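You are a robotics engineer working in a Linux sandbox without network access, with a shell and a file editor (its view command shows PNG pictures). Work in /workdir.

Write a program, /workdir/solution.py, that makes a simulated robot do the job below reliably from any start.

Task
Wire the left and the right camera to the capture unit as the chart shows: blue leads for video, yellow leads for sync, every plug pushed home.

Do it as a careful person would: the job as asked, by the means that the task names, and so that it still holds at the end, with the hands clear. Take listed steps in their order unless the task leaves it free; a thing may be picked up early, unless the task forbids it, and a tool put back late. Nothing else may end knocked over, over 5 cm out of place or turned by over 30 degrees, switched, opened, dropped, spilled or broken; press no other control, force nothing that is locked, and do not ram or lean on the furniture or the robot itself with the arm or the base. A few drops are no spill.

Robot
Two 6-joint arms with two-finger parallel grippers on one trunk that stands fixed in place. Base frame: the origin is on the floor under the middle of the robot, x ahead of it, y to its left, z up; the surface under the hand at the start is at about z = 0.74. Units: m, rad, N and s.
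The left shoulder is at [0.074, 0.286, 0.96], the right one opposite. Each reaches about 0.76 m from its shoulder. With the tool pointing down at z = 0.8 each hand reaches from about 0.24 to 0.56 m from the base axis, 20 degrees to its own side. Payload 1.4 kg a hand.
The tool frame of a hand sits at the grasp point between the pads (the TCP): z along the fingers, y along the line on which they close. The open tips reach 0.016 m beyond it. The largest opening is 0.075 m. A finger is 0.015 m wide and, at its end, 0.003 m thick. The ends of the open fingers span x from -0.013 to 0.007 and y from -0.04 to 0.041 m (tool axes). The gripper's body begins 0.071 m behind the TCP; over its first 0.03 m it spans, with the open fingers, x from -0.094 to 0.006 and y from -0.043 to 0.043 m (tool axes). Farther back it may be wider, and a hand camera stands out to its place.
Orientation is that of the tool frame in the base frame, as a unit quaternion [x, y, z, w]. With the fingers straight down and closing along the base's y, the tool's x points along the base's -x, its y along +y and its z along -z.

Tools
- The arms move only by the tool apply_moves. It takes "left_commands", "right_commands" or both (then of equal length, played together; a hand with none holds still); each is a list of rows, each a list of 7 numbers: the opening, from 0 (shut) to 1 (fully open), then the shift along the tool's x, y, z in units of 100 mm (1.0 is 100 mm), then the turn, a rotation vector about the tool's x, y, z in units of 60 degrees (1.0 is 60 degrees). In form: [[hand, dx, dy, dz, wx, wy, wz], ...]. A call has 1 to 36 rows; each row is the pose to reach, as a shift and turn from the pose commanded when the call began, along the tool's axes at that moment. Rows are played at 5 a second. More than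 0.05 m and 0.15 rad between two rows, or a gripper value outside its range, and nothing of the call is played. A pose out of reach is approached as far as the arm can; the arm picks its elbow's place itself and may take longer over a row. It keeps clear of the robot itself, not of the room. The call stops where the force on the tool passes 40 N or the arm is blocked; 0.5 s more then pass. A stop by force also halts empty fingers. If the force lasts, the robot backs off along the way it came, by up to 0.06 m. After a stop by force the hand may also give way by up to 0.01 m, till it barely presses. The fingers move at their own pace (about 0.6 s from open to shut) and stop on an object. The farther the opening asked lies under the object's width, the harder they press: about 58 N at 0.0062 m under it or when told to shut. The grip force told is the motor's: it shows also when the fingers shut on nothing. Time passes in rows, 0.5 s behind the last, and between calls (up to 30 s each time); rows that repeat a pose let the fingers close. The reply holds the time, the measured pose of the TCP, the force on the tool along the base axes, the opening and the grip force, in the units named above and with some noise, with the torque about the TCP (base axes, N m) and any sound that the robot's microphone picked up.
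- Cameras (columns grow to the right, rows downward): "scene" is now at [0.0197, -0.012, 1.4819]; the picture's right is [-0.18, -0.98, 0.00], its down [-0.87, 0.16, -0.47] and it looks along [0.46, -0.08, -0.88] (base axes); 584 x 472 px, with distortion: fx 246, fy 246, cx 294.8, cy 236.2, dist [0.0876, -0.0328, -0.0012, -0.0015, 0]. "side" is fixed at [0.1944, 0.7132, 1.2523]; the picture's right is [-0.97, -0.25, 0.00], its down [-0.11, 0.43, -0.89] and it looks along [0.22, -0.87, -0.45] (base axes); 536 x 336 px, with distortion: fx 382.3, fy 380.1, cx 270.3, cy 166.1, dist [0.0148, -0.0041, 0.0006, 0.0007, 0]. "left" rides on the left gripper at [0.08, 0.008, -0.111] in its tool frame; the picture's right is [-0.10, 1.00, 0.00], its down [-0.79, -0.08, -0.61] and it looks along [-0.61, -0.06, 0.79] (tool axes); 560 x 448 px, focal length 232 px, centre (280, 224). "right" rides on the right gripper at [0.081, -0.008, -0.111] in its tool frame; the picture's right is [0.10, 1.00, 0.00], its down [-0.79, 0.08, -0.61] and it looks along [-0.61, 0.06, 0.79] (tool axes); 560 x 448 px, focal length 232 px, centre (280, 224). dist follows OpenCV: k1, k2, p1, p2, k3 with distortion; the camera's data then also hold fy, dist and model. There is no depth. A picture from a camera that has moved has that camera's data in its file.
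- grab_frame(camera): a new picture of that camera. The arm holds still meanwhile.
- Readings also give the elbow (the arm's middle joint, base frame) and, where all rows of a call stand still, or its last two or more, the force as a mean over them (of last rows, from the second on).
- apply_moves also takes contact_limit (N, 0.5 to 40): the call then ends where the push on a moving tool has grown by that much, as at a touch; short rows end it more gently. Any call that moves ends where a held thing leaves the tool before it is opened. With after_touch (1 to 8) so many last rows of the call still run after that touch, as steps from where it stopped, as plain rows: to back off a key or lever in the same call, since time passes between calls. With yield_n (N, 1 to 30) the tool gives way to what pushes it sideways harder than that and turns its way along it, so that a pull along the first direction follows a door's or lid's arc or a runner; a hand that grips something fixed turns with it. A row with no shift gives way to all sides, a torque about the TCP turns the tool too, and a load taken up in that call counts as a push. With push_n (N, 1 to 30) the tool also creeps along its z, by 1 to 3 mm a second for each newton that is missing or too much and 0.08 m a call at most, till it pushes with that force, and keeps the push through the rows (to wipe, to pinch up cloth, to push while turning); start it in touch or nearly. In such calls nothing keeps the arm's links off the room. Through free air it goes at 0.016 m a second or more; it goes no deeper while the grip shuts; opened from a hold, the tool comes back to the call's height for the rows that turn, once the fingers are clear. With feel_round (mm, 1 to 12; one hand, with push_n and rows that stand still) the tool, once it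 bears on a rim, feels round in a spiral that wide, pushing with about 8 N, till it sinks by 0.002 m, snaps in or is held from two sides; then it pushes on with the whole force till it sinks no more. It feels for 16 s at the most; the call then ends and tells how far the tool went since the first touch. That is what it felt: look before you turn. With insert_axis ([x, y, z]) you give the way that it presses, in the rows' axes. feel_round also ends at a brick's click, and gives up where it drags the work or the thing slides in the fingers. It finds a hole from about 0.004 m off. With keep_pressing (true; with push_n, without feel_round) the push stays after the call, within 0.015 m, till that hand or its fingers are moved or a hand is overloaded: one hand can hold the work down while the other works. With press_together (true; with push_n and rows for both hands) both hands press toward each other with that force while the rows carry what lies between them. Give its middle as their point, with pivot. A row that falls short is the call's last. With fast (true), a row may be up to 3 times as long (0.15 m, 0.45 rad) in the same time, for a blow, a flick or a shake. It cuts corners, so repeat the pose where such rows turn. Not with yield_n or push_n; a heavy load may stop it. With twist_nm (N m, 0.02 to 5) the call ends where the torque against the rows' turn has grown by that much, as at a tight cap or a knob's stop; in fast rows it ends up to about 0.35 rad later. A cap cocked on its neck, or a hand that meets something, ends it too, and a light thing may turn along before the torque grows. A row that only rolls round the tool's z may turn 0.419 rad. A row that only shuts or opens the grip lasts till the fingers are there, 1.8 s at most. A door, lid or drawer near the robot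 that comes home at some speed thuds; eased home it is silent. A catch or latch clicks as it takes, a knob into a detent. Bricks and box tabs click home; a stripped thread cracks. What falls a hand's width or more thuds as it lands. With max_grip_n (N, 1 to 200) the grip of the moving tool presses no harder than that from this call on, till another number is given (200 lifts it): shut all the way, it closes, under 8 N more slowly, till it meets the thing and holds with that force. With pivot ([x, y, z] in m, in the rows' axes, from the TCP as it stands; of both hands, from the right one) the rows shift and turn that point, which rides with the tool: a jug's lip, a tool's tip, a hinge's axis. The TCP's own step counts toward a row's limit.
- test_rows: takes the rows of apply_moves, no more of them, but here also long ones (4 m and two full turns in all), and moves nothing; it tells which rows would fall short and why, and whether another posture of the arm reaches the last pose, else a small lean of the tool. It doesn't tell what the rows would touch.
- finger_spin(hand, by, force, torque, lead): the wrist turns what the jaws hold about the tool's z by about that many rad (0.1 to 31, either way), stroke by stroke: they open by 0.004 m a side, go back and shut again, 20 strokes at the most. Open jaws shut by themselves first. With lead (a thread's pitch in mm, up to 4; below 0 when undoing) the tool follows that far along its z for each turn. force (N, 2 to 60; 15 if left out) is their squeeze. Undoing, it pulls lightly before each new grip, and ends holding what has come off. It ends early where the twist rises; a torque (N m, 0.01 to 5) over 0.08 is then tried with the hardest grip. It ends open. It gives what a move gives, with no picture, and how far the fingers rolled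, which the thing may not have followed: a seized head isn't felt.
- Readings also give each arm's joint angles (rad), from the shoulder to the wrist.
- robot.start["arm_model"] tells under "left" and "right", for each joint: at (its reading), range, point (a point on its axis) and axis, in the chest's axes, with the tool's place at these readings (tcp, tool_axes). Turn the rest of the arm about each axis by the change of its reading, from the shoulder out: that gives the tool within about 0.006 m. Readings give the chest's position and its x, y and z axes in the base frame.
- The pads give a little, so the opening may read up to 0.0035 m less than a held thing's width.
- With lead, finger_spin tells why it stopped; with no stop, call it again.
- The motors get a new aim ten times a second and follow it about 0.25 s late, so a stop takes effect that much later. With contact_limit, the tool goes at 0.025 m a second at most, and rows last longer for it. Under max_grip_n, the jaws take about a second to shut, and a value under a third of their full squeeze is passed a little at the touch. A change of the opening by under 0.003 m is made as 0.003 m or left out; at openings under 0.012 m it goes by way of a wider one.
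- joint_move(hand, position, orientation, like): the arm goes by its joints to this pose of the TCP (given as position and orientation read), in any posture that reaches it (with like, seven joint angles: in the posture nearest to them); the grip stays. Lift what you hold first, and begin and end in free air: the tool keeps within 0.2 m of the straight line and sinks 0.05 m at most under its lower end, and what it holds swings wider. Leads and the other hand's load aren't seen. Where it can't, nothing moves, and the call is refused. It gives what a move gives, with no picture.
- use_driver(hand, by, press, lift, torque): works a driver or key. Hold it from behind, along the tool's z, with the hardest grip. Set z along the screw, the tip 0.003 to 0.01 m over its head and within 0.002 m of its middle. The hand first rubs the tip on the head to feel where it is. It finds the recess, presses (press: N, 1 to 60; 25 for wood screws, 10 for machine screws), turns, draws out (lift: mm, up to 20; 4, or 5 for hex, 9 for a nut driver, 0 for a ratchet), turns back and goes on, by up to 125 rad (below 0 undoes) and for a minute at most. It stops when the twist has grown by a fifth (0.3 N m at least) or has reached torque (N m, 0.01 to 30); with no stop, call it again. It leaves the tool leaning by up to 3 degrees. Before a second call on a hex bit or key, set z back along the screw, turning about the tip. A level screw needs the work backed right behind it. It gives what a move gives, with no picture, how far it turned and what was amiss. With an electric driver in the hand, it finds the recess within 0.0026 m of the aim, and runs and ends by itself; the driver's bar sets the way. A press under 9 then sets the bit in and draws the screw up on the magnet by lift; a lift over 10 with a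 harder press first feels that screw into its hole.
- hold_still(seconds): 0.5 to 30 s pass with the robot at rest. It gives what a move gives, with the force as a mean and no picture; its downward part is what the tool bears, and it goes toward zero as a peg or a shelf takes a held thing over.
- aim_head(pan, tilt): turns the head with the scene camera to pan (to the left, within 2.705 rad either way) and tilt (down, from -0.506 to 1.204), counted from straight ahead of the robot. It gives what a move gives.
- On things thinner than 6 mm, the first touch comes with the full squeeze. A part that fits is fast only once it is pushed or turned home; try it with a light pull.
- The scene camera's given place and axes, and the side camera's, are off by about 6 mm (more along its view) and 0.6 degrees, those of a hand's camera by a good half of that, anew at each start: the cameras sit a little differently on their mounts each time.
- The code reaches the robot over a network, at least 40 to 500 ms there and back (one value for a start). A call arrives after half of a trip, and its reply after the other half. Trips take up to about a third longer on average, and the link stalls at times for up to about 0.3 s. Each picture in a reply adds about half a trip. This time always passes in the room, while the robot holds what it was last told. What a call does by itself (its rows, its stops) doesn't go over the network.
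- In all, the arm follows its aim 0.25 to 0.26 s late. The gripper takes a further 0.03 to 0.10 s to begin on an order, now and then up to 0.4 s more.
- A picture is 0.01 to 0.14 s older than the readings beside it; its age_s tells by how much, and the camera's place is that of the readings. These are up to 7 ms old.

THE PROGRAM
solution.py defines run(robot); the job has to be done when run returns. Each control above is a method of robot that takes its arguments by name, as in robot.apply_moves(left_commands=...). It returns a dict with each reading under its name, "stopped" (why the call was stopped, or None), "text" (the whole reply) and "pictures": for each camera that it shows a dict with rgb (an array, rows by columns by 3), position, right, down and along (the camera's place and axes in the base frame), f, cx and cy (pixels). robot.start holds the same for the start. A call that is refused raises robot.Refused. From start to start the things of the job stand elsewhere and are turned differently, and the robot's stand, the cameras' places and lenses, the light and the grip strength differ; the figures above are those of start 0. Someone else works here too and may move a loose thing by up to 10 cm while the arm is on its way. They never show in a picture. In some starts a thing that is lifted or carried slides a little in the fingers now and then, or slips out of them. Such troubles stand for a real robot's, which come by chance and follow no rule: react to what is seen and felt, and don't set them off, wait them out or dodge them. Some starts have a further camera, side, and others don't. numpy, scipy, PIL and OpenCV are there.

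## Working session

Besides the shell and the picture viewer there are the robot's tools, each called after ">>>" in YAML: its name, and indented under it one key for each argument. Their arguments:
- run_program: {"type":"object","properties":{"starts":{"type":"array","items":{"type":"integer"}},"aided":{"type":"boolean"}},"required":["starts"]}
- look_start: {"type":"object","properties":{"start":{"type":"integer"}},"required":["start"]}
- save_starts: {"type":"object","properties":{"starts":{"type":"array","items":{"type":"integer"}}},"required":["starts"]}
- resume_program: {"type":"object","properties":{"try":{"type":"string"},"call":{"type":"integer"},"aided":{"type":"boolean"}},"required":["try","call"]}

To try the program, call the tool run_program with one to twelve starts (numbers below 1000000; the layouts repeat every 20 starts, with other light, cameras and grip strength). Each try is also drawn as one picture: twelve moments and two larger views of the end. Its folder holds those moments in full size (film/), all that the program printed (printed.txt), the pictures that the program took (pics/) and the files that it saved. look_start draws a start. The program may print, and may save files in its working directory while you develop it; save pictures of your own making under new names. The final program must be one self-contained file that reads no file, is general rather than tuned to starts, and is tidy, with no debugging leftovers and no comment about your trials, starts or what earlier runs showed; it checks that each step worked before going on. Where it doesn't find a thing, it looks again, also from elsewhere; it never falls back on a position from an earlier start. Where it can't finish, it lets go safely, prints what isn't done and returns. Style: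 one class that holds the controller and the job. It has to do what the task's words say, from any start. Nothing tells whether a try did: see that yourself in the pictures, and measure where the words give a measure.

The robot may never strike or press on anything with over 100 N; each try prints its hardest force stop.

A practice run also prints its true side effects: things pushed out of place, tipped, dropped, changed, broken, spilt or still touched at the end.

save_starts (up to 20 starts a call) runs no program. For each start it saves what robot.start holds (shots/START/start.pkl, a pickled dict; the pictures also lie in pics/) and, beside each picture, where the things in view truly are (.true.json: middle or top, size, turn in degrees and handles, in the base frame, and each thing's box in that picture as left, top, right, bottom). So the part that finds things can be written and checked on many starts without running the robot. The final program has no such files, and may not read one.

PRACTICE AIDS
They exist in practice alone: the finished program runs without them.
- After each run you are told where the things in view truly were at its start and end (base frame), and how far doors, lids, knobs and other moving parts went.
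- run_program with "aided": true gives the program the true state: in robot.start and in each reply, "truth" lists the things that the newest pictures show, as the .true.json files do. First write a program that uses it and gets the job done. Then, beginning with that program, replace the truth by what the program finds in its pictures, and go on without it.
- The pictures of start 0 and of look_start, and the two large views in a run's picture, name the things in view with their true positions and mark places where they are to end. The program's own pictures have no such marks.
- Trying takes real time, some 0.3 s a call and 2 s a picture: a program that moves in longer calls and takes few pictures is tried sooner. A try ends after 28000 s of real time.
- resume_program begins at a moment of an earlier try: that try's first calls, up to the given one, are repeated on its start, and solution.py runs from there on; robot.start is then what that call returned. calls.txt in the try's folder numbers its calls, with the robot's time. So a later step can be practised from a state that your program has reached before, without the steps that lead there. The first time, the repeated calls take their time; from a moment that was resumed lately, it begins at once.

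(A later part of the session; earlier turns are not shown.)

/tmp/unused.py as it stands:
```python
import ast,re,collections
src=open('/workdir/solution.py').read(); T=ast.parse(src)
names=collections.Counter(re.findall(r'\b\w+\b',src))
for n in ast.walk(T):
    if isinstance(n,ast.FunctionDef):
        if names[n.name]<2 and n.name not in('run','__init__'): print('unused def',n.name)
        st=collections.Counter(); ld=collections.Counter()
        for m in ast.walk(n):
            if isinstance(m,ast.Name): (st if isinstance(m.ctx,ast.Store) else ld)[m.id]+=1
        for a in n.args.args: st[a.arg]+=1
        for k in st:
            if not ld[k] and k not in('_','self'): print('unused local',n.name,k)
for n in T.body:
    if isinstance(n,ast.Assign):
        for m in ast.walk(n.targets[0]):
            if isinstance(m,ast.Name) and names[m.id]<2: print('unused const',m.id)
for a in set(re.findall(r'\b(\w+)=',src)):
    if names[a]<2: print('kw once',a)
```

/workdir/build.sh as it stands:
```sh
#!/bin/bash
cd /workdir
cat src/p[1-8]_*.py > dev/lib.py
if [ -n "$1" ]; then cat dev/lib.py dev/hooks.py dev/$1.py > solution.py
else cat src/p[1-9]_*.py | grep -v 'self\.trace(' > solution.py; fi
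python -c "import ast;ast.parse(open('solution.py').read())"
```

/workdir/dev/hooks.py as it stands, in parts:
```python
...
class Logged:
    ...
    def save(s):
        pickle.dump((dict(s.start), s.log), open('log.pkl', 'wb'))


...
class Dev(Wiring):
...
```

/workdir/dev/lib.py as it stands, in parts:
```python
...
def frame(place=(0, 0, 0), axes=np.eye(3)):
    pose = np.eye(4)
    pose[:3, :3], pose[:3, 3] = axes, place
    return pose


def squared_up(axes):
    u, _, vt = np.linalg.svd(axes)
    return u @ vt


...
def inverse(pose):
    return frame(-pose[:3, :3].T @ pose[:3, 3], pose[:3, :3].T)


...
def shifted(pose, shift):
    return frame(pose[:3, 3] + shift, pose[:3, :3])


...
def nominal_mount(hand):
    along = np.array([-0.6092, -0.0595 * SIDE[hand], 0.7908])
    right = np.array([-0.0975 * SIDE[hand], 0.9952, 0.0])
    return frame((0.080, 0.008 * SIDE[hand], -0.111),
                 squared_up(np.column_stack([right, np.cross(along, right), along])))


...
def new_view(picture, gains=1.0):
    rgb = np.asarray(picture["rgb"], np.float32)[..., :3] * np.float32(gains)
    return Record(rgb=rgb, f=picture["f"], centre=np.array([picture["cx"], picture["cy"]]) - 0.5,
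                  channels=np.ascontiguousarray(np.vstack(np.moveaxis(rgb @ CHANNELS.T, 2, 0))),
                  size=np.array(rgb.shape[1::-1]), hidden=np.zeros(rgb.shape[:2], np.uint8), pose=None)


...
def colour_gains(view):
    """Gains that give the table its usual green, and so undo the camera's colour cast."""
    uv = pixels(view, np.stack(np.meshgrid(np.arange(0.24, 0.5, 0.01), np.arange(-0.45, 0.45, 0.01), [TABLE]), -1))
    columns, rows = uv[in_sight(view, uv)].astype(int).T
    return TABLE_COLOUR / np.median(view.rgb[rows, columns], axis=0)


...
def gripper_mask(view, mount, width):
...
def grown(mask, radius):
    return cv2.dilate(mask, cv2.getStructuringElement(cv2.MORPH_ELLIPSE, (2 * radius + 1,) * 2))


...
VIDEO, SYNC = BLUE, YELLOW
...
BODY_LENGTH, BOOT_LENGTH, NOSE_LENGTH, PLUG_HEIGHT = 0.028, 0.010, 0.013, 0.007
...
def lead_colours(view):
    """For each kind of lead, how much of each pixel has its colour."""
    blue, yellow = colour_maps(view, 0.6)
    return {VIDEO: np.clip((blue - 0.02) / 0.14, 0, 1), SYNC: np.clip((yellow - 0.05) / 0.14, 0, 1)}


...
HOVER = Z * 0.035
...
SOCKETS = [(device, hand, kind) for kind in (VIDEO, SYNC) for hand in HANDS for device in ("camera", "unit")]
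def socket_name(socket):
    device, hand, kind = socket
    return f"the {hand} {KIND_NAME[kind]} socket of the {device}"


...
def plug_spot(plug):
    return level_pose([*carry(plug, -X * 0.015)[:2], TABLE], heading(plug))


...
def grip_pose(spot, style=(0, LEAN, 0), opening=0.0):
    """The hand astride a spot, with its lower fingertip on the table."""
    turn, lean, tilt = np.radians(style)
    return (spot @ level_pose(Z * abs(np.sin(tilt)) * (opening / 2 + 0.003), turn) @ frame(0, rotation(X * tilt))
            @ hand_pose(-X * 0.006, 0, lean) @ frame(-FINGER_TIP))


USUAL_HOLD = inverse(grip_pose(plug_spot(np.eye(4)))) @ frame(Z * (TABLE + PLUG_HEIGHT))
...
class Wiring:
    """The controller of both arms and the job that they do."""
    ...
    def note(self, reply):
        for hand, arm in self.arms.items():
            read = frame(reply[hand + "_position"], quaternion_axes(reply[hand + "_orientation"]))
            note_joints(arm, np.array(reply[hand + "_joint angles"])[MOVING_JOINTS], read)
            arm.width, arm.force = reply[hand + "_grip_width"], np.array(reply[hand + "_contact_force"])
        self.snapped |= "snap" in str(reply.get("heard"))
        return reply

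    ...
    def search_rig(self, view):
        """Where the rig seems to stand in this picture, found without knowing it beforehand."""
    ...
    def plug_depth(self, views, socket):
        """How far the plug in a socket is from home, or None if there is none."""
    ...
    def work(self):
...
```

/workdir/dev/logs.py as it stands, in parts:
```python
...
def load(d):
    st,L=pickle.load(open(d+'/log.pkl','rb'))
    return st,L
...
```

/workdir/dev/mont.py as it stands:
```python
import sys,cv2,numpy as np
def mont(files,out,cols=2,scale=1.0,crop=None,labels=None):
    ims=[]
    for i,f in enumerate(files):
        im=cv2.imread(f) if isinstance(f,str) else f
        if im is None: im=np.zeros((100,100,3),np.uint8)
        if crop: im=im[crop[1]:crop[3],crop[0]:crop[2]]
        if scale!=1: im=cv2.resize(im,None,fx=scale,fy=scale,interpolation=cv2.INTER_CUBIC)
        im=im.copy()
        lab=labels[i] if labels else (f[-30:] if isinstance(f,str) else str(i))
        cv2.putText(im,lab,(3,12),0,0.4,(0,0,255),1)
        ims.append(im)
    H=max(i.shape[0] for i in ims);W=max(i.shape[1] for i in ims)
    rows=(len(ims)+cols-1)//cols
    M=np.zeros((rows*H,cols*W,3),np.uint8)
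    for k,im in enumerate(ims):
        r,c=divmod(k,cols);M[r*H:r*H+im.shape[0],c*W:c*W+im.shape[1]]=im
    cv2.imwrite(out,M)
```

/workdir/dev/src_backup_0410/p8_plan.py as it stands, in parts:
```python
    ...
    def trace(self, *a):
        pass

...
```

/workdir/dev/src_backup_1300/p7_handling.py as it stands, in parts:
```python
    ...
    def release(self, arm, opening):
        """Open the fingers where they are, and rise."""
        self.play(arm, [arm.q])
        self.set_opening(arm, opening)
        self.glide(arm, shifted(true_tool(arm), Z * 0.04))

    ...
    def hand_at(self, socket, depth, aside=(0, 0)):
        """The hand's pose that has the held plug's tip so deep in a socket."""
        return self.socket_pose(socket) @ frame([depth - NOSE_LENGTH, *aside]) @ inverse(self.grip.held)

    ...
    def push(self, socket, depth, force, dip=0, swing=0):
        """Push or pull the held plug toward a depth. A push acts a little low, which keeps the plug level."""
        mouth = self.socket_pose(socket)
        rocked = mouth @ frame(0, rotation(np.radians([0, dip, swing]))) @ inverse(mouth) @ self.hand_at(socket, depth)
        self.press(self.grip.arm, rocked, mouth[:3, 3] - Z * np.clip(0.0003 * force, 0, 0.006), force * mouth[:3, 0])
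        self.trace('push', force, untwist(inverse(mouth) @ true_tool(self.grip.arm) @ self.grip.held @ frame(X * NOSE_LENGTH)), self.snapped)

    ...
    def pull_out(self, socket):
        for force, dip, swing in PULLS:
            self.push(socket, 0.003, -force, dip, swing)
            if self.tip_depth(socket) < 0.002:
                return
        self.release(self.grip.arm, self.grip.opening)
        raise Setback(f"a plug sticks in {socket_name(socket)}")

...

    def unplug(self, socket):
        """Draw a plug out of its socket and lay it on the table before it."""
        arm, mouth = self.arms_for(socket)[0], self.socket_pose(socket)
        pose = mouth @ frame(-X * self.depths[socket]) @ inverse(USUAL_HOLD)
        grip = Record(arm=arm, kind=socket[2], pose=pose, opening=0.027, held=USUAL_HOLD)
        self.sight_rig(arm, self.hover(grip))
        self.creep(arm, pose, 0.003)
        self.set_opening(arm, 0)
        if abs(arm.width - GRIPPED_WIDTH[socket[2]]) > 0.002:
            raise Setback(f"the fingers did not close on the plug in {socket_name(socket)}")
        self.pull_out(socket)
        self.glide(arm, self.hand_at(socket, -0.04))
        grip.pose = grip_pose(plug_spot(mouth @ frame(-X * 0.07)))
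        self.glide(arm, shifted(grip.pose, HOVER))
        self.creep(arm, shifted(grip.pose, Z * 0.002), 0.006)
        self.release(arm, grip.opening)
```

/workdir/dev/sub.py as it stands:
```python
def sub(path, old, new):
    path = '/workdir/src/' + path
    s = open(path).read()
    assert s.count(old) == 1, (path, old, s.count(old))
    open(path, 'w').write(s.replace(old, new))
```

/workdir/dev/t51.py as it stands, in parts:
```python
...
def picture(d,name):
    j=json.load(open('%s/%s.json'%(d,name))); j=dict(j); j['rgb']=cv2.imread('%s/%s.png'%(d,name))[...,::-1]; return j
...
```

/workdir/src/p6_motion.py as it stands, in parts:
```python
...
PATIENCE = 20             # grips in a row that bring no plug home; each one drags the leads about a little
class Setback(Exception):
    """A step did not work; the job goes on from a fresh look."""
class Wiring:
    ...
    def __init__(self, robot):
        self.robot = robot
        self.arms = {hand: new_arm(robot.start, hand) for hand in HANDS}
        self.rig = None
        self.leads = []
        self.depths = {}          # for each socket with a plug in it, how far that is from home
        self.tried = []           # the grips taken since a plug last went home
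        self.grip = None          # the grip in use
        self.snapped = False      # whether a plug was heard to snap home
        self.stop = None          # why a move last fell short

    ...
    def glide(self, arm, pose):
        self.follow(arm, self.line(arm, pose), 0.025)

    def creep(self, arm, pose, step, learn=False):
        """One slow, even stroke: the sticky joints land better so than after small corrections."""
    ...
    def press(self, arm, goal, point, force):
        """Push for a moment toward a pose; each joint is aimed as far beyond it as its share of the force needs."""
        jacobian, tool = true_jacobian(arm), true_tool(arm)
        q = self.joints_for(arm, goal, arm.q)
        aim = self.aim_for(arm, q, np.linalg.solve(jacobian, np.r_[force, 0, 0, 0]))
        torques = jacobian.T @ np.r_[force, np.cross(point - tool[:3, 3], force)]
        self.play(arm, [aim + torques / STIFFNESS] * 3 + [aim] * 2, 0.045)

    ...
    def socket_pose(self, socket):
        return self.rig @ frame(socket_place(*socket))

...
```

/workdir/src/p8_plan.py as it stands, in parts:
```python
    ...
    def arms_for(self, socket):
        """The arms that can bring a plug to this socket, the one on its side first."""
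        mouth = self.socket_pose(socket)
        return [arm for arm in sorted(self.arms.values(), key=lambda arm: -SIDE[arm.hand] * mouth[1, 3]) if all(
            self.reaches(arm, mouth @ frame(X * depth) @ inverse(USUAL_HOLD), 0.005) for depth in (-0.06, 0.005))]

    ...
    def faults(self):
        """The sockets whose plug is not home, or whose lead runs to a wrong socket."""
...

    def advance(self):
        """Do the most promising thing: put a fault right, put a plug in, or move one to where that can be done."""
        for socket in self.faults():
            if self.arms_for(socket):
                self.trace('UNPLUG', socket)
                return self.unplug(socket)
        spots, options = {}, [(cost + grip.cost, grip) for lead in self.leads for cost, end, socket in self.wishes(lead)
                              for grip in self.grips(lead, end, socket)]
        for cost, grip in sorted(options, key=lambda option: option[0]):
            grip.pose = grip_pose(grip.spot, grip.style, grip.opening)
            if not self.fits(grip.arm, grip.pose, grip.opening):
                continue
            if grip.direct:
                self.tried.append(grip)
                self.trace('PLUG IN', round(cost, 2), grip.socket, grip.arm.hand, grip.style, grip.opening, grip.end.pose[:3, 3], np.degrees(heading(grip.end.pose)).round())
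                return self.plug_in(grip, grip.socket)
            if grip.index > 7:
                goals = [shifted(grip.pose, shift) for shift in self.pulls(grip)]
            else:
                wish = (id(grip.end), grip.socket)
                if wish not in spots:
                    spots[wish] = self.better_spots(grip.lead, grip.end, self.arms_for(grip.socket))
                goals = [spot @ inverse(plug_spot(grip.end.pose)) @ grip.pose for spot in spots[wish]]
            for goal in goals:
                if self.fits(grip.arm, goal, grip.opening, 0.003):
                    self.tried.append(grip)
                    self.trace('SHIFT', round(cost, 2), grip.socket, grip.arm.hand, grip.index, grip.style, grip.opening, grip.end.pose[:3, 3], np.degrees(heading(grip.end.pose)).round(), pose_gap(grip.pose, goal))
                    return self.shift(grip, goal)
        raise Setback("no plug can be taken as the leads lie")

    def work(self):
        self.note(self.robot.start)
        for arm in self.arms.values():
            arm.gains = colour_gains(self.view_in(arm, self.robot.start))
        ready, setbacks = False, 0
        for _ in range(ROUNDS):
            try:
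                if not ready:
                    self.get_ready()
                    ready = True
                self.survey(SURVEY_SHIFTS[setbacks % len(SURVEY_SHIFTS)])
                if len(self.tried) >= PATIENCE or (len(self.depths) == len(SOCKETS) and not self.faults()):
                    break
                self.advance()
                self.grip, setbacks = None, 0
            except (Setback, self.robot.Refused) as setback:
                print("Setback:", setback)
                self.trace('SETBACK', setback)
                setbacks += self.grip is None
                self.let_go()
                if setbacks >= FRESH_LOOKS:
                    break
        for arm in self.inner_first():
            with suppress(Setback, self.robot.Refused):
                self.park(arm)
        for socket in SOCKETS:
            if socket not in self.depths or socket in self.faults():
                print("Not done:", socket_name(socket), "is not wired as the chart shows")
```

```bash
cd /workdir/dev && cat > t55.py <<'E'
from t51 import *
import re
D=[]
for f in glob.glob('/workdir/runs/02[89]_start*/trace.txt')+glob.glob('/workdir/runs/03[349]_start*/trace.txt'):
    for l in open(f):
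        if ' SURVEY ' in l: D+=list(map(float,re.search(r'\[(.*)\]',l).group(1).split()))
print(len(D),np.percentile(D,[0,1,50,90,99,99.9,100]),np.sort(D)[-12:])
w=Wiring.__new__(Wiring)
for run,y in (('041_start4019',0.09),('040_start4002',0.09)):
    d='/workdir/runs/%s/pics'%run
    F=sorted(glob.glob(d+'/*_right.png'),key=lambda p:int(os.path.basename(p).split('_')[0]))
    out=[]
    for p in F:
        j=picture(d,os.path.basename(p)[:-4])
        if not(j['position'][2]>1.02 and j['position'][0]>0.28): continue
        v=new_view(j); v.pose=frame(j['position'],squared_up(np.column_stack([j['right'],j['down'],j['along']])))
        v.hidden=grown(gripper_mask(v,nominal_mount('right'),0.075),8); v=Record(**{**vars(new_view(j,colour_gains(v))),'pose':v.pose,'hidden':v.hidden}); v.colours=lead_colours(v)
        w.rig=w.search_rig(v)
        if w.rig is None: continue
        x=w.plug_depth([v],('camera','right',VIDEO)); out.append((os.path.basename(p)[:3],None if x is None else round(x*1000,1)))
    print(run,out)
E
python t55.py
```

```text
2402 [-1.  -0.8 -0.3  0.   0.3  0.7  2.4] [0.4 0.5 0.5 0.5 0.5 0.5 0.5 0.5 0.6 0.7 0.7 2.4]
041_start4019 [('019', None), ('028', None), ('072', None), ('102', np.float64(-0.4)), ('135', np.float64(-0.3)), ('159', np.float64(-0.3)), ('190', np.float64(-0.1)), ('210', np.float64(-0.3)), ('241', np.float64(-0.2)), ('276', np.float64(-0.2)), ('293', np.float64(-0.0)), ('315', np.float64(1.4)), ('331', np.float64(1.7)), ('353', np.float64(0.7)), ('382', np.float64(0.8)), ('418', np.float64(1.5)), ('436', np.float64(1.3)), ('473', np.float64(1.3))]
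040_start4002 [('019', None), ('028', None), ('072', None), ('103', None), ('143', None), ('174', None), ('196', None), ('228', None), ('263', None), ('284', None), ('315', np.float64(-0.5)), ('348', np.float64(-0.6))]
```

```bash
cd /workdir/dev && python - <<'E'
from sub import sub
sub('p7_handling.py','''    def unplug(self, socket):
        """Draw a plug out of its socket and lay it on the table before it."""
        arm, mouth = self.arms_for(socket)[0], self.socket_pose(socket)
        pose = mouth @ frame(-X * self.depths[socket]) @ inverse(USUAL_HOLD)
''','''    def grasp_seated(self, socket):
        """Take hold of the plug in a socket; gives the grip."""
        arm = self.arms_for(socket)[0]
        pose = self.socket_pose(socket) @ frame(-X * self.depths[socket]) @ inverse(USUAL_HOLD)
''')
sub('p7_handling.py','''            raise Setback(f"the fingers did not close on the plug in {socket_name(socket)}")
        self.pull_out(socket)
        self.glide(arm, self.hand_at(socket, -0.04))
        grip.pose = grip_pose(plug_spot(mouth @ frame(-X * 0.07)))
        self.glide(arm, shifted(grip.pose, HOVER))
        self.creep(arm, shifted(grip.pose, Z * 0.002), 0.006)
        self.release(arm, grip.opening)
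''','''            raise Setback(f"the fingers did not close on the plug in {socket_name(socket)}")
        return grip

    def press_again(self, socket):
        self.pressed.append(socket)
        grip = self.grasp_seated(socket)
        self.push(socket, NOSE_LENGTH, 20)
        self.release(grip.arm, grip.opening)

    def unplug(self, socket):
        """Draw a plug out of its socket and lay it on the table before it."""
        grip = self.grasp_seated(socket)
        self.pull_out(socket)
        self.glide(grip.arm, self.hand_at(socket, -0.04))
        grip.pose = grip_pose(plug_spot(self.socket_pose(socket) @ frame(-X * 0.07)))
        self.glide(grip.arm, shifted(grip.pose, HOVER))
        self.creep(grip.arm, shifted(grip.pose, Z * 0.002), 0.006)
        self.release(grip.arm, grip.opening)
''')
sub('p6_motion.py','''        self.grip = None          # the grip in use
''','''        self.pressed = []         # the sockets whose plug was pressed once more
        self.grip = None          # the grip in use
''')
sub('p8_plan.py','''    def advance(self):''','''    def proud_plugs(self):
        """The sockets whose plug stands out a little, and is worth another press."""
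        return [socket for socket, depth in self.depths.items()
                if depth > 0.001 and self.pressed.count(socket) < 2 and self.arms_for(socket)]

    def finished(self):
        return len(self.depths) == len(SOCKETS) and not self.faults() and not self.proud_plugs()

    def advance(self):''')
sub('p8_plan.py','''                return self.unplug(socket)
''','''                return self.unplug(socket)
        if len(self.depths) == len(SOCKETS) and self.proud_plugs():
            self.trace('PRESS', self.proud_plugs())
            return self.press_again(self.proud_plugs()[0])
''')
sub('p8_plan.py','''                if len(self.tried) >= PATIENCE or (len(self.depths) == len(SOCKETS) and not self.faults()):''','''                if self.finished() or len(self.tried) >= PATIENCE:''')
E
cd .. && ./build.sh x_job && tail -3 runs/041_start4019/calls.txt && cat dev/x_resume.py
```

```text
424 1049.5 s grab_frame
425 1060.3 s apply_moves
426 1063.6 s apply_moves


def run(robot):
    d, k, rounds = RESUME
    robot = Logged(robot)
    S = pickle.load(open('/workdir/runs/%s/states.pkl' % d, 'rb'))[k]
    keep, robot.start = robot.start, pickle.load(open('/workdir/runs/%s/log.pkl' % d, 'rb'))[0]
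    w = Dev(robot); robot.start = keep
    w.out = open('trace.txt', 'w'); w.states = []
    w.rig, w.arms, w.depths, w.leads = S['rig'], S['arms'], S['depths'], S['leads']
    setbacks = 0
    try:
        for _ in range(rounds):
            try:
                w.survey(SURVEY_SHIFTS[setbacks % 3])
                if len(w.depths) == 8 and not w.faults(): break
                w.advance(); w.grip, setbacks = None, 0
            except Setback as e:
                print('Setback', e); w.trace('SETBACK', e); setbacks += w.grip is None; w.let_go()
    finally:
        robot.save(); w.out.close(); pickle.dump(w.states, open('states.pkl', 'wb'))
```

>>> save_starts:
  starts: [4019]

```text
shots/4019: start.pkl, pics/000_scene.true.json, pics/000_right.true.json, pics/000_left.true.json, pics/000_side.true.json
```

```bash
cd /workdir && cat > dev/x_end.py <<'E'


def run(robot):
    robot = Logged(robot)
    now, robot.start = robot.start, pickle.load(open('/workdir/shots/4019/start.pkl', 'rb'))
    w = Dev(robot); w.out = open('trace.txt', 'w'); w.states = []
    ready = w.get_ready
    w.get_ready = lambda: (w.note(now), ready())
    try:
        w.work()
    finally:
        robot.save(); w.out.close(); pickle.dump(w.states, open('states.pkl', 'wb'))
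        print(open('trace.txt').read())
E
./build.sh x_end
```

```text
(no output)
```

>>> resume_program:
  try: "041_start4019"
  call: 426
  aided: true

```text
start 4019: the program ran to its end; ended at 1136 s after 30 calls; force stops 0; side effects: none; picture: runs/043_start4019/film.png
truly, at the start (base frame, m): video lead middle [0.231, 0.068, 0.743]; video plug middle [0.249, 0.316, 0.747], turned -4.0 degrees; video plug middle [0.213, -0.18, 0.747], turned 176.0 degrees; sync lead middle [0.416, 0.204, 0.743]; sync plug middle [0.391, 0.462, 0.747], turned 1.0 degrees; sync plug middle [0.49, -0.045, 0.747], turned -155.0 degrees; video lead middle [0.401, -0.032, 0.743]; video plug middle [0.431, 0.213, 0.747], turned -14.0 degrees; video plug middle [0.386, -0.28, 0.747], turned 177.0 degrees; sync lead middle [0.377, 0.122, 0.743]; sync plug middle [0.345, 0.381, 0.747], turned 7.0 degrees; sync plug middle [0.414, -0.135, 0.747], turned -168.0 degrees
truly, at the end (base frame, m): video lead middle [0.349, 0.265, 0.769]; video plug middle [0.472, 0.348, 0.8], turned -90.0 degrees; video plug middle [0.473, 0.168, 0.795], turned -90.0 degrees; sync lead middle [0.351, 0.192, 0.767]; sync plug middle [0.473, 0.312, 0.8], turned -90.0 degrees; sync plug middle [0.473, 0.064, 0.795], turned -90.0 degrees; video lead middle [0.36, -0.004, 0.764]; video plug middle [0.472, 0.116, 0.795], turned -90.0 degrees; video plug middle [0.471, -0.131, 0.799], turned -93.0 degrees; sync lead middle [0.344, -0.072, 0.769]; sync plug middle [0.473, 0.012, 0.795], turned -90.0 degrees; sync plug middle [0.473, -0.168, 0.8], turned -90.0 degrees
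4 mount 0.9077 [-2.3  0.5 -2.3 -1.3  2.9  5.3]
6 mount 0.9154 [-1.8 -1.5 -0.5 -3.6 -1.1 -3.5]
28 SURVEY 0 0 c12 by121 SS | 0 c10 by121 SS | 1 c12 by91 SS | 1 c15 by91 SS [-0.3 -0.1  0.6  0.1 -0.1 -0.2 -0.4  0.2]
```

```bash
cd /workdir/dev && python - <<'E'
from sub import sub
sub('p8_plan.py','''                if depth > 0.001 and self.pressed.count(socket) < 2 and self.arms_for(socket)]''','''                if depth > 0.0005 and socket not in self.pressed and self.arms_for(socket)]''')
s=open('x_end.py').read()
s=s.replace("    try:\n","    w.proud_plugs = lambda: [s for s in w.depths if s not in w.pressed]\n    try:\n",1)
open('x_end.py','w').write(s)
E
cd .. && ./build.sh x_end
```

```text
(no output)
```

>>> resume_program:
  try: "041_start4019"
  call: 426
  aided: true

```text
start 4019: the program ran to its end; ended at 1507 s after 174 calls; force stops 0; side effects: none; picture: runs/044_start4019/film.png
truly, at the start (base frame, m): video lead middle [0.231, 0.068, 0.743]; video plug middle [0.249, 0.316, 0.747], turned -4.0 degrees; video plug middle [0.213, -0.18, 0.747], turned 176.0 degrees; sync lead middle [0.416, 0.204, 0.743]; sync plug middle [0.391, 0.462, 0.747], turned 1.0 degrees; sync plug middle [0.49, -0.045, 0.747], turned -155.0 degrees; video lead middle [0.401, -0.032, 0.743]; video plug middle [0.431, 0.213, 0.747], turned -14.0 degrees; video plug middle [0.386, -0.28, 0.747], turned 177.0 degrees; sync lead middle [0.377, 0.122, 0.743]; sync plug middle [0.345, 0.381, 0.747], turned 7.0 degrees; sync plug middle [0.414, -0.135, 0.747], turned -168.0 degrees
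truly, at the end (base frame, m): video lead middle [0.349, 0.265, 0.769]; video plug middle [0.472, 0.348, 0.8], turned -90.0 degrees; video plug middle [0.472, 0.168, 0.795], turned -90.0 degrees; sync lead middle [0.351, 0.193, 0.767]; sync plug middle [0.473, 0.312, 0.8], turned -90.0 degrees; sync plug middle [0.473, 0.064, 0.795], turned -90.0 degrees; video lead middle [0.361, -0.005, 0.764]; video plug middle [0.473, 0.116, 0.795], turned -90.0 degrees; video plug middle [0.472, -0.132, 0.799], turned -91.0 degrees; sync lead middle [0.343, -0.073, 0.769]; sync plug middle [0.473, 0.012, 0.795], turned -90.0 degrees; sync plug middle [0.473, -0.168, 0.8], turned -90.0 degrees
4 mount 0.8846 [-2.3  0.6 -2.3 -1.   3.   5.5]
6 mount 0.9077 [-1.7 -1.4 -0.5 -3.3 -1.9 -3.5]
28 SURVEY 0 0 c13 by114 SS | 0 c10 by114 SS | 1 c12 by100 SS | 1 c14 by100 SS [-0.2 -0.1  0.6 -0.  -0.  -0.2 -0.5 -0.4]
28 PRESS [('camera', 'left', 0), ('unit', 'left', 0), ('camera', 'right', 0), ('unit', 'right', 0), ('camera', 'left', 1), ('unit', 'left', 1), ('camera', 'right', 1), ('unit', 'right', 1)]
35 push 20 [11.2 -0.4 -1.2  1.7 10.2  1.8] False
46 SURVEY 1 0 c12 by108 SS | 0 c10 by108 SS | 1 c11 by88 SS | 1 c15 by88 SS [-0.4 -0.2  0.6 -0.1 -0.2 -0.1 -0.4 -0.2]
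46 PRESS [('unit', 'left', 0), ('camera', 'right', 0), ('unit', 'right', 0), ('camera', 'left', 1), ('unit', 'left', 1), ('camera', 'right', 1), ('unit', 'right', 1)]
53 push 20 [13.6  0.6 -0.3 -2.4  0.1  3.4] False
64 SURVEY 2 0 c12 by112 SS | 0 c10 by112 SS | 1 c12 by109 SS | 1 c15 by109 SS [-0.4 -0.2  0.7  0.  -0.2 -0.2 -0.4 -0.2]
64 PRESS [('camera', 'right', 0), ('unit', 'right', 0), ('camera', 'left', 1), ('unit', 'left', 1), ('camera', 'right', 1), ('unit', 'right', 1)]
71 push 20 [12.2  0.3 -0.2 -3.7  2.9  9.6] False
82 SURVEY 3 0 c13 by116 SS | 0 c10 by116 SS | 1 c11 by87 SS | 1 c14 by87 SS [-0.2 -0.1  0.1 -0.1 -0.3 -0.1 -0.5 -0.3]
82 PRESS [('unit', 'right', 0), ('camera', 'left', 1), ('unit', 'left', 1), ('camera', 'right', 1), ('unit', 'right', 1)]
89 push 20 [14.   0.2  0.6 -0.4 -2.8  4.7] False
100 SURVEY 4 0 c13 by111 SS | 0 c10 by111 SS | 1 c12 by86 SS | 1 c14 by86 SS [-0.3 -0.2  0.2 -0.2 -0.1 -0.2 -0.5  0. ]
100 PRESS [('camera', 'left', 1), ('unit', 'left', 1), ('camera', 'right', 1), ('unit', 'right', 1)]
107 push 20 [13.4  0.6 -0.2 -4.3  0.2  8.1] False
118 SURVEY 5 0 c13 by110 SS | 0 c10 by110 SS | 1 c12 by111 SS | 1 c13 by111 SS [-0.2 -0.2  0.1 -0.1 -0.2 -0.2 -0.4  0. ]
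118 PRESS [('unit', 'left', 1), ('camera', 'right', 1), ('unit', 'right', 1)]
125 push 20 [12.8  0.6 -0.1  0.5  0.3 -0.4] False
136 SURVEY 6 0 c13 by100 SS | 0 c10 by100 SS | 1 c12 by96 SS | 1 c14 by96 SS [-0.3 -0.2  0.1 -0.1 -0.1 -0.1 -0.4 -0.3]
136 PRESS [('camera', 'right', 1), ('unit', 'right', 1)]
143 push 20 [13.9  0.2  0.4 -4.   0.1  4.8] False
154 SURVEY 7 0 c13 by109 SS | 0 c9 by109 SS | 1 c12 by100 SS | 1 c14 by100 SS [-0.3 -0.1 -0.  -0.1 -0.2 -0.1 -0.4 -0.3]
154 PRESS [('unit', 'right', 1)]
161 push 20 [13.7 -0.3  1.4 -4.4 -3.4  0.1] False
172 SURVEY 8 0 c14 by118 SS | 0 c10 by118 SS | 1 c12 by114 SS | 1 c15 by114 SS [-0.4 -0.2  0.1 -0.1 -0.1 -0.1 -0.5 -0.4]
```

```bash
cd /workdir && ./build.sh && awk 'length>120' solution.py; python /tmp/unused.py | grep -v "^kw once"; grep -n "self.trace(\|truth\|pickle\|imwrite" solution.py; cp solution.py dev/final_candidate_d.py; md5sum solution.py; sed -n '/def proud_plugs/,/spots, options/p' solution.py
```

```text
544e3ab746f173e8cc580b1644a6ab6e  solution.py
    def proud_plugs(self):
        """The sockets whose plug stands out a little, and is worth another press."""
        return [socket for socket, depth in self.depths.items()
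                if depth > 0.0005 and socket not in self.pressed and self.arms_for(socket)]

    def finished(self):
        return len(self.depths) == len(SOCKETS) and not self.faults() and not self.proud_plugs()

    def advance(self):
        """Do the most promising thing: put a fault right, put a plug in, or move one to where that can be done."""
        for socket in self.faults():
            if self.arms_for(socket):
                return self.unplug(socket)
        if len(self.depths) == len(SOCKETS) and self.proud_plugs():
            return self.press_again(self.proud_plugs()[0])
        spots, options = {}, [(cost + grip.cost, grip) for lead in self.leads for cost, end, socket in self.wishes(lead)
```

>>> run_program:
  starts: [5010,5011,5012,5013,5014,5015,5016,5017,5018,5019]

```text
start 5010: the program ran to its end; ended at 738 s after 313 calls; force stops 0; side effects: none; picture: runs/045_start5010/film.png
truly, at the start (base frame, m): video lead middle [0.398, 0.004, 0.743]; video plug middle [0.423, 0.251, 0.747], turned -6.0 degrees; video plug middle [0.373, -0.243, 0.747], turned 174.0 degrees; sync lead middle [0.333, 0.076, 0.743]; sync plug middle [0.356, 0.336, 0.747], turned -5.0 degrees; sync plug middle [0.309, -0.184, 0.747], turned 175.0 degrees; video lead middle [0.486, -0.047, 0.743]; video plug middle [0.51, 0.201, 0.747], turned -6.0 degrees; video plug middle [0.46, -0.294, 0.747], turned 174.0 degrees; sync lead middle [0.466, 0.05, 0.743]; sync plug middle [0.518, 0.306, 0.747], turned -11.0 degrees; sync plug middle [0.414, -0.205, 0.747], turned 169.0 degrees
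truly, at the end (base frame, m): video lead middle [0.401, 0.269, 0.768]; video plug middle [0.523, 0.348, 0.8], turned -90.0 degrees; video plug middle [0.523, 0.168, 0.795], turned -90.0 degrees; sync lead middle [0.401, 0.191, 0.768]; sync plug middle [0.523, 0.312, 0.8], turned -90.0 degrees; sync plug middle [0.523, 0.064, 0.795], turned -90.0 degrees; video lead middle [0.409, -0.006, 0.767]; video plug middle [0.523, 0.116, 0.795], turned -90.0 degrees; video plug middle [0.522, -0.132, 0.8], turned -90.0 degrees; sync lead middle [0.395, -0.076, 0.767]; sync plug middle [0.523, 0.012, 0.795], turned -90.0 degrees; sync plug middle [0.523, -0.168, 0.8], turned -90.0 degrees

start 5011: the program ran to its end; ended at 1942 s after 814 calls; force stops 1, the hardest at 40 N; side effects: none; picture: runs/045_start5011/film.png
truly, at the start (base frame, m): video lead middle [0.233, -0.178, 0.743]; video plug middle [0.223, 0.07, 0.747], turned 2.0 degrees; video plug middle [0.244, -0.426, 0.747], turned -178.0 degrees; sync lead middle [0.393, -0.031, 0.743]; sync plug middle [0.418, 0.228, 0.747], turned 1.0 degrees; sync plug middle [0.369, -0.292, 0.747], turned 175.0 degrees; video lead middle [0.426, -0.183, 0.743]; video plug middle [0.477, 0.059, 0.747], turned -8.0 degrees; video plug middle [0.362, -0.421, 0.747], turned 169.0 degrees; sync lead middle [0.391, -0.036, 0.745]; sync plug middle [0.357, 0.222, 0.747], turned 3.0 degrees; sync plug middle [0.438, -0.293, 0.748], turned -171.0 degrees
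truly, at the end (base frame, m): video lead middle [0.35, 0.065, 0.769]; video plug middle [0.473, 0.148, 0.8], turned -90.0 degrees; video plug middle [0.472, -0.032, 0.795], turned -90.0 degrees; sync lead middle [0.359, -0.032, 0.768]; sync plug middle [0.473, 0.112, 0.8], turned -90.0 degrees; sync plug middle [0.473, -0.136, 0.795], turned -90.0 degrees; video lead middle [0.359, -0.208, 0.774]; video plug middle [0.472, -0.084, 0.795], turned -90.0 degrees; video plug middle [0.472, -0.332, 0.8], turned -90.0 degrees; sync lead middle [0.352, -0.253, 0.766]; sync plug middle [0.473, -0.188, 0.795], turned -90.0 degrees; sync plug middle [0.473, -0.368, 0.8], turned -90.0 degrees
Setback: the fingers did not close on the plug as they should
Setback: the plug has slid in the fingers
Setback: the plug has slid in the fingers
Setback: the plug has slid in the fingers
Setback: the plug has slid in the fingers
Setback: the plug has slid in the fingers
Setback: the plug has slid in the fingers
Setback: the plug has slid in the fingers
Setback: the plug has slid in the fingers
Setback: the fingers did not close on the plug as they should
Setback: the plug has slid in the fingers

start 5012: the program ran to its end; ended at 1015 s after 418 calls; force stops 0; side effects: none; picture: runs/045_start5012/film.png
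truly, at the start (base frame, m): video lead middle [0.242, -0.055, 0.743]; video plug middle [0.246, 0.193, 0.747], turned -1.0 degrees; video plug middle [0.239, -0.304, 0.747], turned 179.0 degrees; sync lead middle [0.341, 0.084, 0.743]; sync plug middle [0.328, 0.345, 0.747], turned 4.0 degrees; sync plug middle [0.336, -0.176, 0.747], turned 177.0 degrees; video lead middle [0.464, 0.067, 0.743]; video plug middle [0.488, 0.314, 0.747], turned -6.0 degrees; video plug middle [0.439, -0.18, 0.747], turned 174.0 degrees; sync lead middle [0.395, -0.053, 0.743]; sync plug middle [0.429, 0.206, 0.747], turned -8.0 degrees; sync plug middle [0.359, -0.311, 0.747], turned 173.0 degrees
truly, at the end (base frame, m): video lead middle [0.349, 0.166, 0.769]; video plug middle [0.473, 0.248, 0.8], turned -90.0 degrees; video plug middle [0.473, 0.068, 0.795], turned -90.0 degrees; sync lead middle [0.351, 0.091, 0.767]; sync plug middle [0.473, 0.212, 0.8], turned -90.0 degrees; sync plug middle [0.473, -0.036, 0.795], turned -90.0 degrees; video lead middle [0.359, -0.106, 0.766]; video plug middle [0.473, 0.016, 0.795], turned -90.0 degrees; video plug middle [0.472, -0.232, 0.8], turned -90.0 degrees; sync lead middle [0.347, -0.169, 0.766]; sync plug middle [0.473, -0.088, 0.795], turned -91.0 degrees; sync plug middle [0.473, -0.268, 0.8], turned -90.0 degrees
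Setback: the fingers do not land beside the plug
Setback: a video plug is not between the fingers
Setback: the fingers do not land beside the plug

start 5013: the program ran to its end; ended at 957 s after 382 calls; force stops 0; side effects: none; picture: runs/045_start5013/film.png
truly, at the start (base frame, m): video lead middle [0.238, -0.053, 0.743]; video plug middle [0.259, 0.194, 0.747], turned -5.0 degrees; video plug middle [0.216, -0.301, 0.747], turned 175.0 degrees; sync lead middle [0.307, 0.009, 0.743]; sync plug middle [0.297, 0.27, 0.747], turned 2.0 degrees; sync plug middle [0.317, -0.251, 0.747], turned -178.0 degrees; video lead middle [0.408, -0.089, 0.743]; video plug middle [0.36, 0.154, 0.747], turned 11.0 degrees; video plug middle [0.456, -0.333, 0.747], turned -169.0 degrees; sync lead middle [0.407, 0.068, 0.743]; sync plug middle [0.352, 0.324, 0.747], turned 12.0 degrees; sync plug middle [0.46, -0.187, 0.747], turned -168.0 degrees
truly, at the end (base frame, m): video lead middle [0.35, 0.216, 0.768]; video plug middle [0.473, 0.298, 0.8], turned -90.0 degrees; video plug middle [0.473, 0.118, 0.795], turned -90.0 degrees; sync lead middle [0.344, -0.125, 0.768]; sync plug middle [0.473, -0.038, 0.795], turned -90.0 degrees; sync plug middle [0.473, -0.218, 0.8], turned -90.0 degrees; video lead middle [0.359, -0.057, 0.768]; video plug middle [0.472, 0.066, 0.795], turned -90.0 degrees; video plug middle [0.472, -0.182, 0.8], turned -90.0 degrees; sync lead middle [0.352, 0.138, 0.765]; sync plug middle [0.473, 0.262, 0.8], turned -90.0 degrees; sync plug middle [0.473, 0.014, 0.795], turned -90.0 degrees
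Setback: the plug has slid in the fingers

start 5014: the program ran to its end; ended at 787 s after 323 calls; force stops 0; side effects: none; picture: runs/045_start5014/film.png
truly, at the start (base frame, m): video lead middle [0.304, 0.058, 0.743]; video plug middle [0.283, 0.306, 0.747], turned 5.0 degrees; video plug middle [0.325, -0.19, 0.747], turned -175.0 degrees; sync lead middle [0.458, 0.082, 0.745]; sync plug middle [0.441, 0.336, 0.747], turned -9.0 degrees; sync plug middle [0.464, -0.173, 0.747], turned 168.0 degrees; video lead middle [0.439, 0.088, 0.743]; video plug middle [0.49, 0.332, 0.747], turned -11.0 degrees; video plug middle [0.39, -0.156, 0.747], turned 169.0 degrees; sync lead middle [0.511, -0.11, 0.743]; sync plug middle [0.475, 0.148, 0.747], turned 8.0 degrees; sync plug middle [0.547, -0.369, 0.747], turned -172.0 degrees
truly, at the end (base frame, m): video lead middle [0.407, -0.106, 0.768]; video plug middle [0.523, 0.016, 0.795], turned -90.0 degrees; video plug middle [0.522, -0.232, 0.8], turned -90.0 degrees; sync lead middle [0.404, 0.082, 0.766]; sync plug middle [0.523, 0.212, 0.8], turned -90.0 degrees; sync plug middle [0.523, -0.036, 0.795], turned -90.0 degrees; video lead middle [0.401, 0.161, 0.768]; video plug middle [0.523, 0.248, 0.8], turned -90.0 degrees; video plug middle [0.523, 0.068, 0.795], turned -90.0 degrees; sync lead middle [0.409, -0.144, 0.766]; sync plug middle [0.523, -0.088, 0.795], turned -91.0 degrees; sync plug middle [0.523, -0.268, 0.8], turned -90.0 degrees

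start 5015: the program ran to its end; ended at 745 s after 317 calls; force stops 0; side effects: none; picture: runs/045_start5015/film.png
truly, at the start (base frame, m): video lead middle [0.344, 0.015, 0.744]; video plug middle [0.38, 0.261, 0.747], turned -4.0 degrees; video plug middle [0.301, -0.23, 0.747], turned 173.0 degrees; sync lead middle [0.329, -0.005, 0.743]; sync plug middle [0.323, 0.255, 0.747], turned -2.0 degrees; sync plug middle [0.334, -0.265, 0.747], turned 178.0 degrees; video lead middle [0.43, -0.228, 0.743]; video plug middle [0.486, 0.014, 0.747], turned -13.0 degrees; video plug middle [0.372, -0.47, 0.747], turned 167.0 degrees; sync lead middle [0.442, -0.004, 0.743]; sync plug middle [0.484, 0.25, 0.747], turned -7.0 degrees; sync plug middle [0.334, -0.233, 0.755], turned 139.0 degrees
truly, at the end (base frame, m): video lead middle [0.399, 0.065, 0.769]; video plug middle [0.523, 0.148, 0.8], turned -90.0 degrees; video plug middle [0.523, -0.032, 0.795], turned -90.0 degrees; sync lead middle [0.393, -0.275, 0.769]; sync plug middle [0.523, -0.188, 0.795], turned -90.0 degrees; sync plug middle [0.523, -0.368, 0.8], turned -90.0 degrees; video lead middle [0.41, -0.207, 0.767]; video plug middle [0.522, -0.084, 0.795], turned -90.0 degrees; video plug middle [0.522, -0.332, 0.8], turned -90.0 degrees; sync lead middle [0.402, -0.013, 0.767]; sync plug middle [0.523, 0.112, 0.8], turned -90.0 degrees; sync plug middle [0.523, -0.136, 0.795], turned -90.0 degrees

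start 5016: the program ran to its end; ended at 826 s after 333 calls; force stops 0; side effects: none; picture: runs/045_start5016/film.png
truly, at the start (base frame, m): video lead middle [0.292, -0.057, 0.743]; video plug middle [0.312, 0.191, 0.747], turned -5.0 degrees; video plug middle [0.271, -0.304, 0.747], turned 175.0 degrees; sync lead middle [0.383, -0.158, 0.743]; sync plug middle [0.375, 0.103, 0.747], turned 2.0 degrees; sync plug middle [0.391, -0.419, 0.747], turned -178.0 degrees; video lead middle [0.403, 0.031, 0.743]; video plug middle [0.405, 0.28, 0.747], turned -1.0 degrees; video plug middle [0.409, -0.217, 0.747], turned -176.0 degrees; sync lead middle [0.472, 0.073, 0.743]; sync plug middle [0.479, 0.334, 0.747], turned -2.0 degrees; sync plug middle [0.463, -0.188, 0.747], turned 178.0 degrees
truly, at the end (base frame, m): video lead middle [0.406, -0.155, 0.772]; video plug middle [0.523, -0.034, 0.795], turned -90.0 degrees; video plug middle [0.522, -0.282, 0.8], turned -90.0 degrees; sync lead middle [0.393, -0.226, 0.768]; sync plug middle [0.523, -0.138, 0.795], turned -90.0 degrees; sync plug middle [0.523, -0.318, 0.8], turned -90.0 degrees; video lead middle [0.403, 0.104, 0.769]; video plug middle [0.523, 0.198, 0.8], turned -90.0 degrees; video plug middle [0.523, 0.018, 0.795], turned -90.0 degrees; sync lead middle [0.402, 0.038, 0.766]; sync plug middle [0.523, 0.162, 0.8], turned -90.0 degrees; sync plug middle [0.523, -0.086, 0.795], turned -90.0 degrees
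Setback: the left arm's move fell short: stopped in row 6 (left hand): the held thing left the tool

start 5017: the program ran to its end; ended at 902 s after 368 calls; force stops 0; side effects: none; picture: runs/045_start5017/film.png
truly, at the start (base frame, m): video lead middle [0.266, -0.094, 0.743]; video plug middle [0.261, 0.154, 0.747], turned 1.0 degrees; video plug middle [0.271, -0.343, 0.747], turned -179.0 degrees; sync lead middle [0.451, -0.07, 0.743]; sync plug middle [0.389, 0.183, 0.747], turned 13.0 degrees; sync plug middle [0.506, -0.325, 0.747], turned -173.0 degrees; video lead middle [0.484, -0.129, 0.745]; video plug middle [0.525, 0.114, 0.747], turned 1.0 degrees; video plug middle [0.4, -0.361, 0.747], turned 158.0 degrees; sync lead middle [0.465, -0.036, 0.744]; sync plug middle [0.447, 0.215, 0.747], turned 23.0 degrees; sync plug middle [0.461, -0.288, 0.747], turned -166.0 degrees
truly, at the end (base frame, m): video lead middle [0.4, 0.066, 0.769]; video plug middle [0.523, 0.148, 0.8], turned -90.0 degrees; video plug middle [0.522, -0.032, 0.795], turned -90.0 degrees; sync lead middle [0.397, -0.255, 0.769]; sync plug middle [0.523, -0.188, 0.795], turned -90.0 degrees; sync plug middle [0.523, -0.368, 0.8], turned -90.0 degrees; video lead middle [0.409, -0.205, 0.766]; video plug middle [0.522, -0.084, 0.795], turned -90.0 degrees; video plug middle [0.522, -0.332, 0.799], turned -91.0 degrees; sync lead middle [0.402, -0.014, 0.765]; sync plug middle [0.523, 0.112, 0.8], turned -90.0 degrees; sync plug middle [0.523, -0.136, 0.795], turned -89.0 degrees
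Setback: a sync cable is no longer where it was seen

start 5018: the program ran to its end; ended at 838 s after 329 calls; force stops 0; side effects: none; picture: runs/045_start5018/film.png
truly, at the start (base frame, m): video lead middle [0.357, 0.044, 0.744]; video plug middle [0.344, 0.288, 0.747], turned 14.0 degrees; video plug middle [0.295, -0.19, 0.748], turned 154.0 degrees; sync lead middle [0.301, 0.021, 0.743]; sync plug middle [0.267, 0.278, 0.747], turned 1.0 degrees; sync plug middle [0.353, -0.234, 0.747], turned -171.0 degrees; video lead middle [0.479, 0.086, 0.743]; video plug middle [0.461, 0.334, 0.747], turned 4.0 degrees; video plug middle [0.495, -0.162, 0.747], turned -176.0 degrees; sync lead middle [0.421, 0.041, 0.743]; sync plug middle [0.422, 0.302, 0.747], turned 0.0 degrees; sync plug middle [0.419, -0.22, 0.747], turned 180.0 degrees
truly, at the end (base frame, m): video lead middle [0.405, -0.105, 0.773]; video plug middle [0.523, 0.016, 0.795], turned -90.0 degrees; video plug middle [0.522, -0.232, 0.8], turned -90.0 degrees; sync lead middle [0.394, -0.17, 0.768]; sync plug middle [0.523, -0.088, 0.795], turned -90.0 degrees; sync plug middle [0.523, -0.268, 0.8], turned -90.0 degrees; video lead middle [0.401, 0.16, 0.768]; video plug middle [0.523, 0.248, 0.8], turned -90.0 degrees; video plug middle [0.523, 0.068, 0.795], turned -90.0 degrees; sync lead middle [0.402, 0.087, 0.767]; sync plug middle [0.523, 0.212, 0.8], turned -90.0 degrees; sync plug middle [0.523, -0.036, 0.795], turned -90.0 degrees
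Setback: a video plug is no longer where it was seen

start 5019: the program ran to its end; ended at 772 s after 341 calls; force stops 0; side effects: none; picture: runs/045_start5019/film.png
truly, at the start (base frame, m): video lead middle [0.231, 0.068, 0.743]; video plug middle [0.249, 0.316, 0.747], turned -4.0 degrees; video plug middle [0.213, -0.18, 0.747], turned 176.0 degrees; sync lead middle [0.416, 0.203, 0.743]; sync plug middle [0.391, 0.462, 0.747], turned 1.0 degrees; sync plug middle [0.49, -0.045, 0.747], turned -155.0 degrees; video lead middle [0.401, -0.033, 0.743]; video plug middle [0.431, 0.213, 0.747], turned -14.0 degrees; video plug middle [0.386, -0.28, 0.747], turned 177.0 degrees; sync lead middle [0.377, 0.122, 0.743]; sync plug middle [0.345, 0.381, 0.747], turned 7.0 degrees; sync plug middle [0.414, -0.136, 0.747], turned -168.0 degrees
truly, at the end (base frame, m): video lead middle [0.35, 0.266, 0.769]; video plug middle [0.473, 0.348, 0.8], turned -90.0 degrees; video plug middle [0.473, 0.168, 0.795], turned -90.0 degrees; sync lead middle [0.353, 0.186, 0.766]; sync plug middle [0.473, 0.312, 0.8], turned -90.0 degrees; sync plug middle [0.473, 0.064, 0.795], turned -90.0 degrees; video lead middle [0.359, -0.007, 0.767]; video plug middle [0.473, 0.116, 0.795], turned -90.0 degrees; video plug middle [0.472, -0.132, 0.8], turned -90.0 degrees; sync lead middle [0.344, -0.083, 0.768]; sync plug middle [0.473, 0.012, 0.795], turned -89.0 degrees; sync plug middle [0.473, -0.168, 0.8], turned -90.0 degrees
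```

```bash
cd /workdir && python - <<'E'
from PIL import Image, ImageDraw
import glob, os, json, numpy as np
f=sorted(glob.glob('runs/045_start5011/pics/*_left.png')+glob.glob('runs/045_start5011/pics/*_right.png'), key=lambda p:int(os.path.basename(p).split('_')[0]))
sel=[]
for p in f:
    j=json.load(open(p[:-3]+'json')); n=int(os.path.basename(p).split('_')[0])
    x,y,z=j['position']
    if n>30 and 0.835<z<0.90 and 0.28<x<0.36 and abs(j['along'][1])<0.15 and j['along'][0]>0.9: sel.append(p)
print(len(sel))
W=Image.new('RGB',(8*200,-(-len(sel)//8)*200))
for i,p in enumerate(sel):
    im=Image.open(p).convert('RGB').crop((235,160,325,250)).point(lambda v:min(255,v*1.3)).resize((200,200),Image.BICUBIC); ImageDraw.Draw(im).text((5,5),os.path.basename(p),fill=(255,0,0)); W.paste(im,((i%8)*200,(i//8)*200))
W.save('view/a.png')
E
```

```text
19
```

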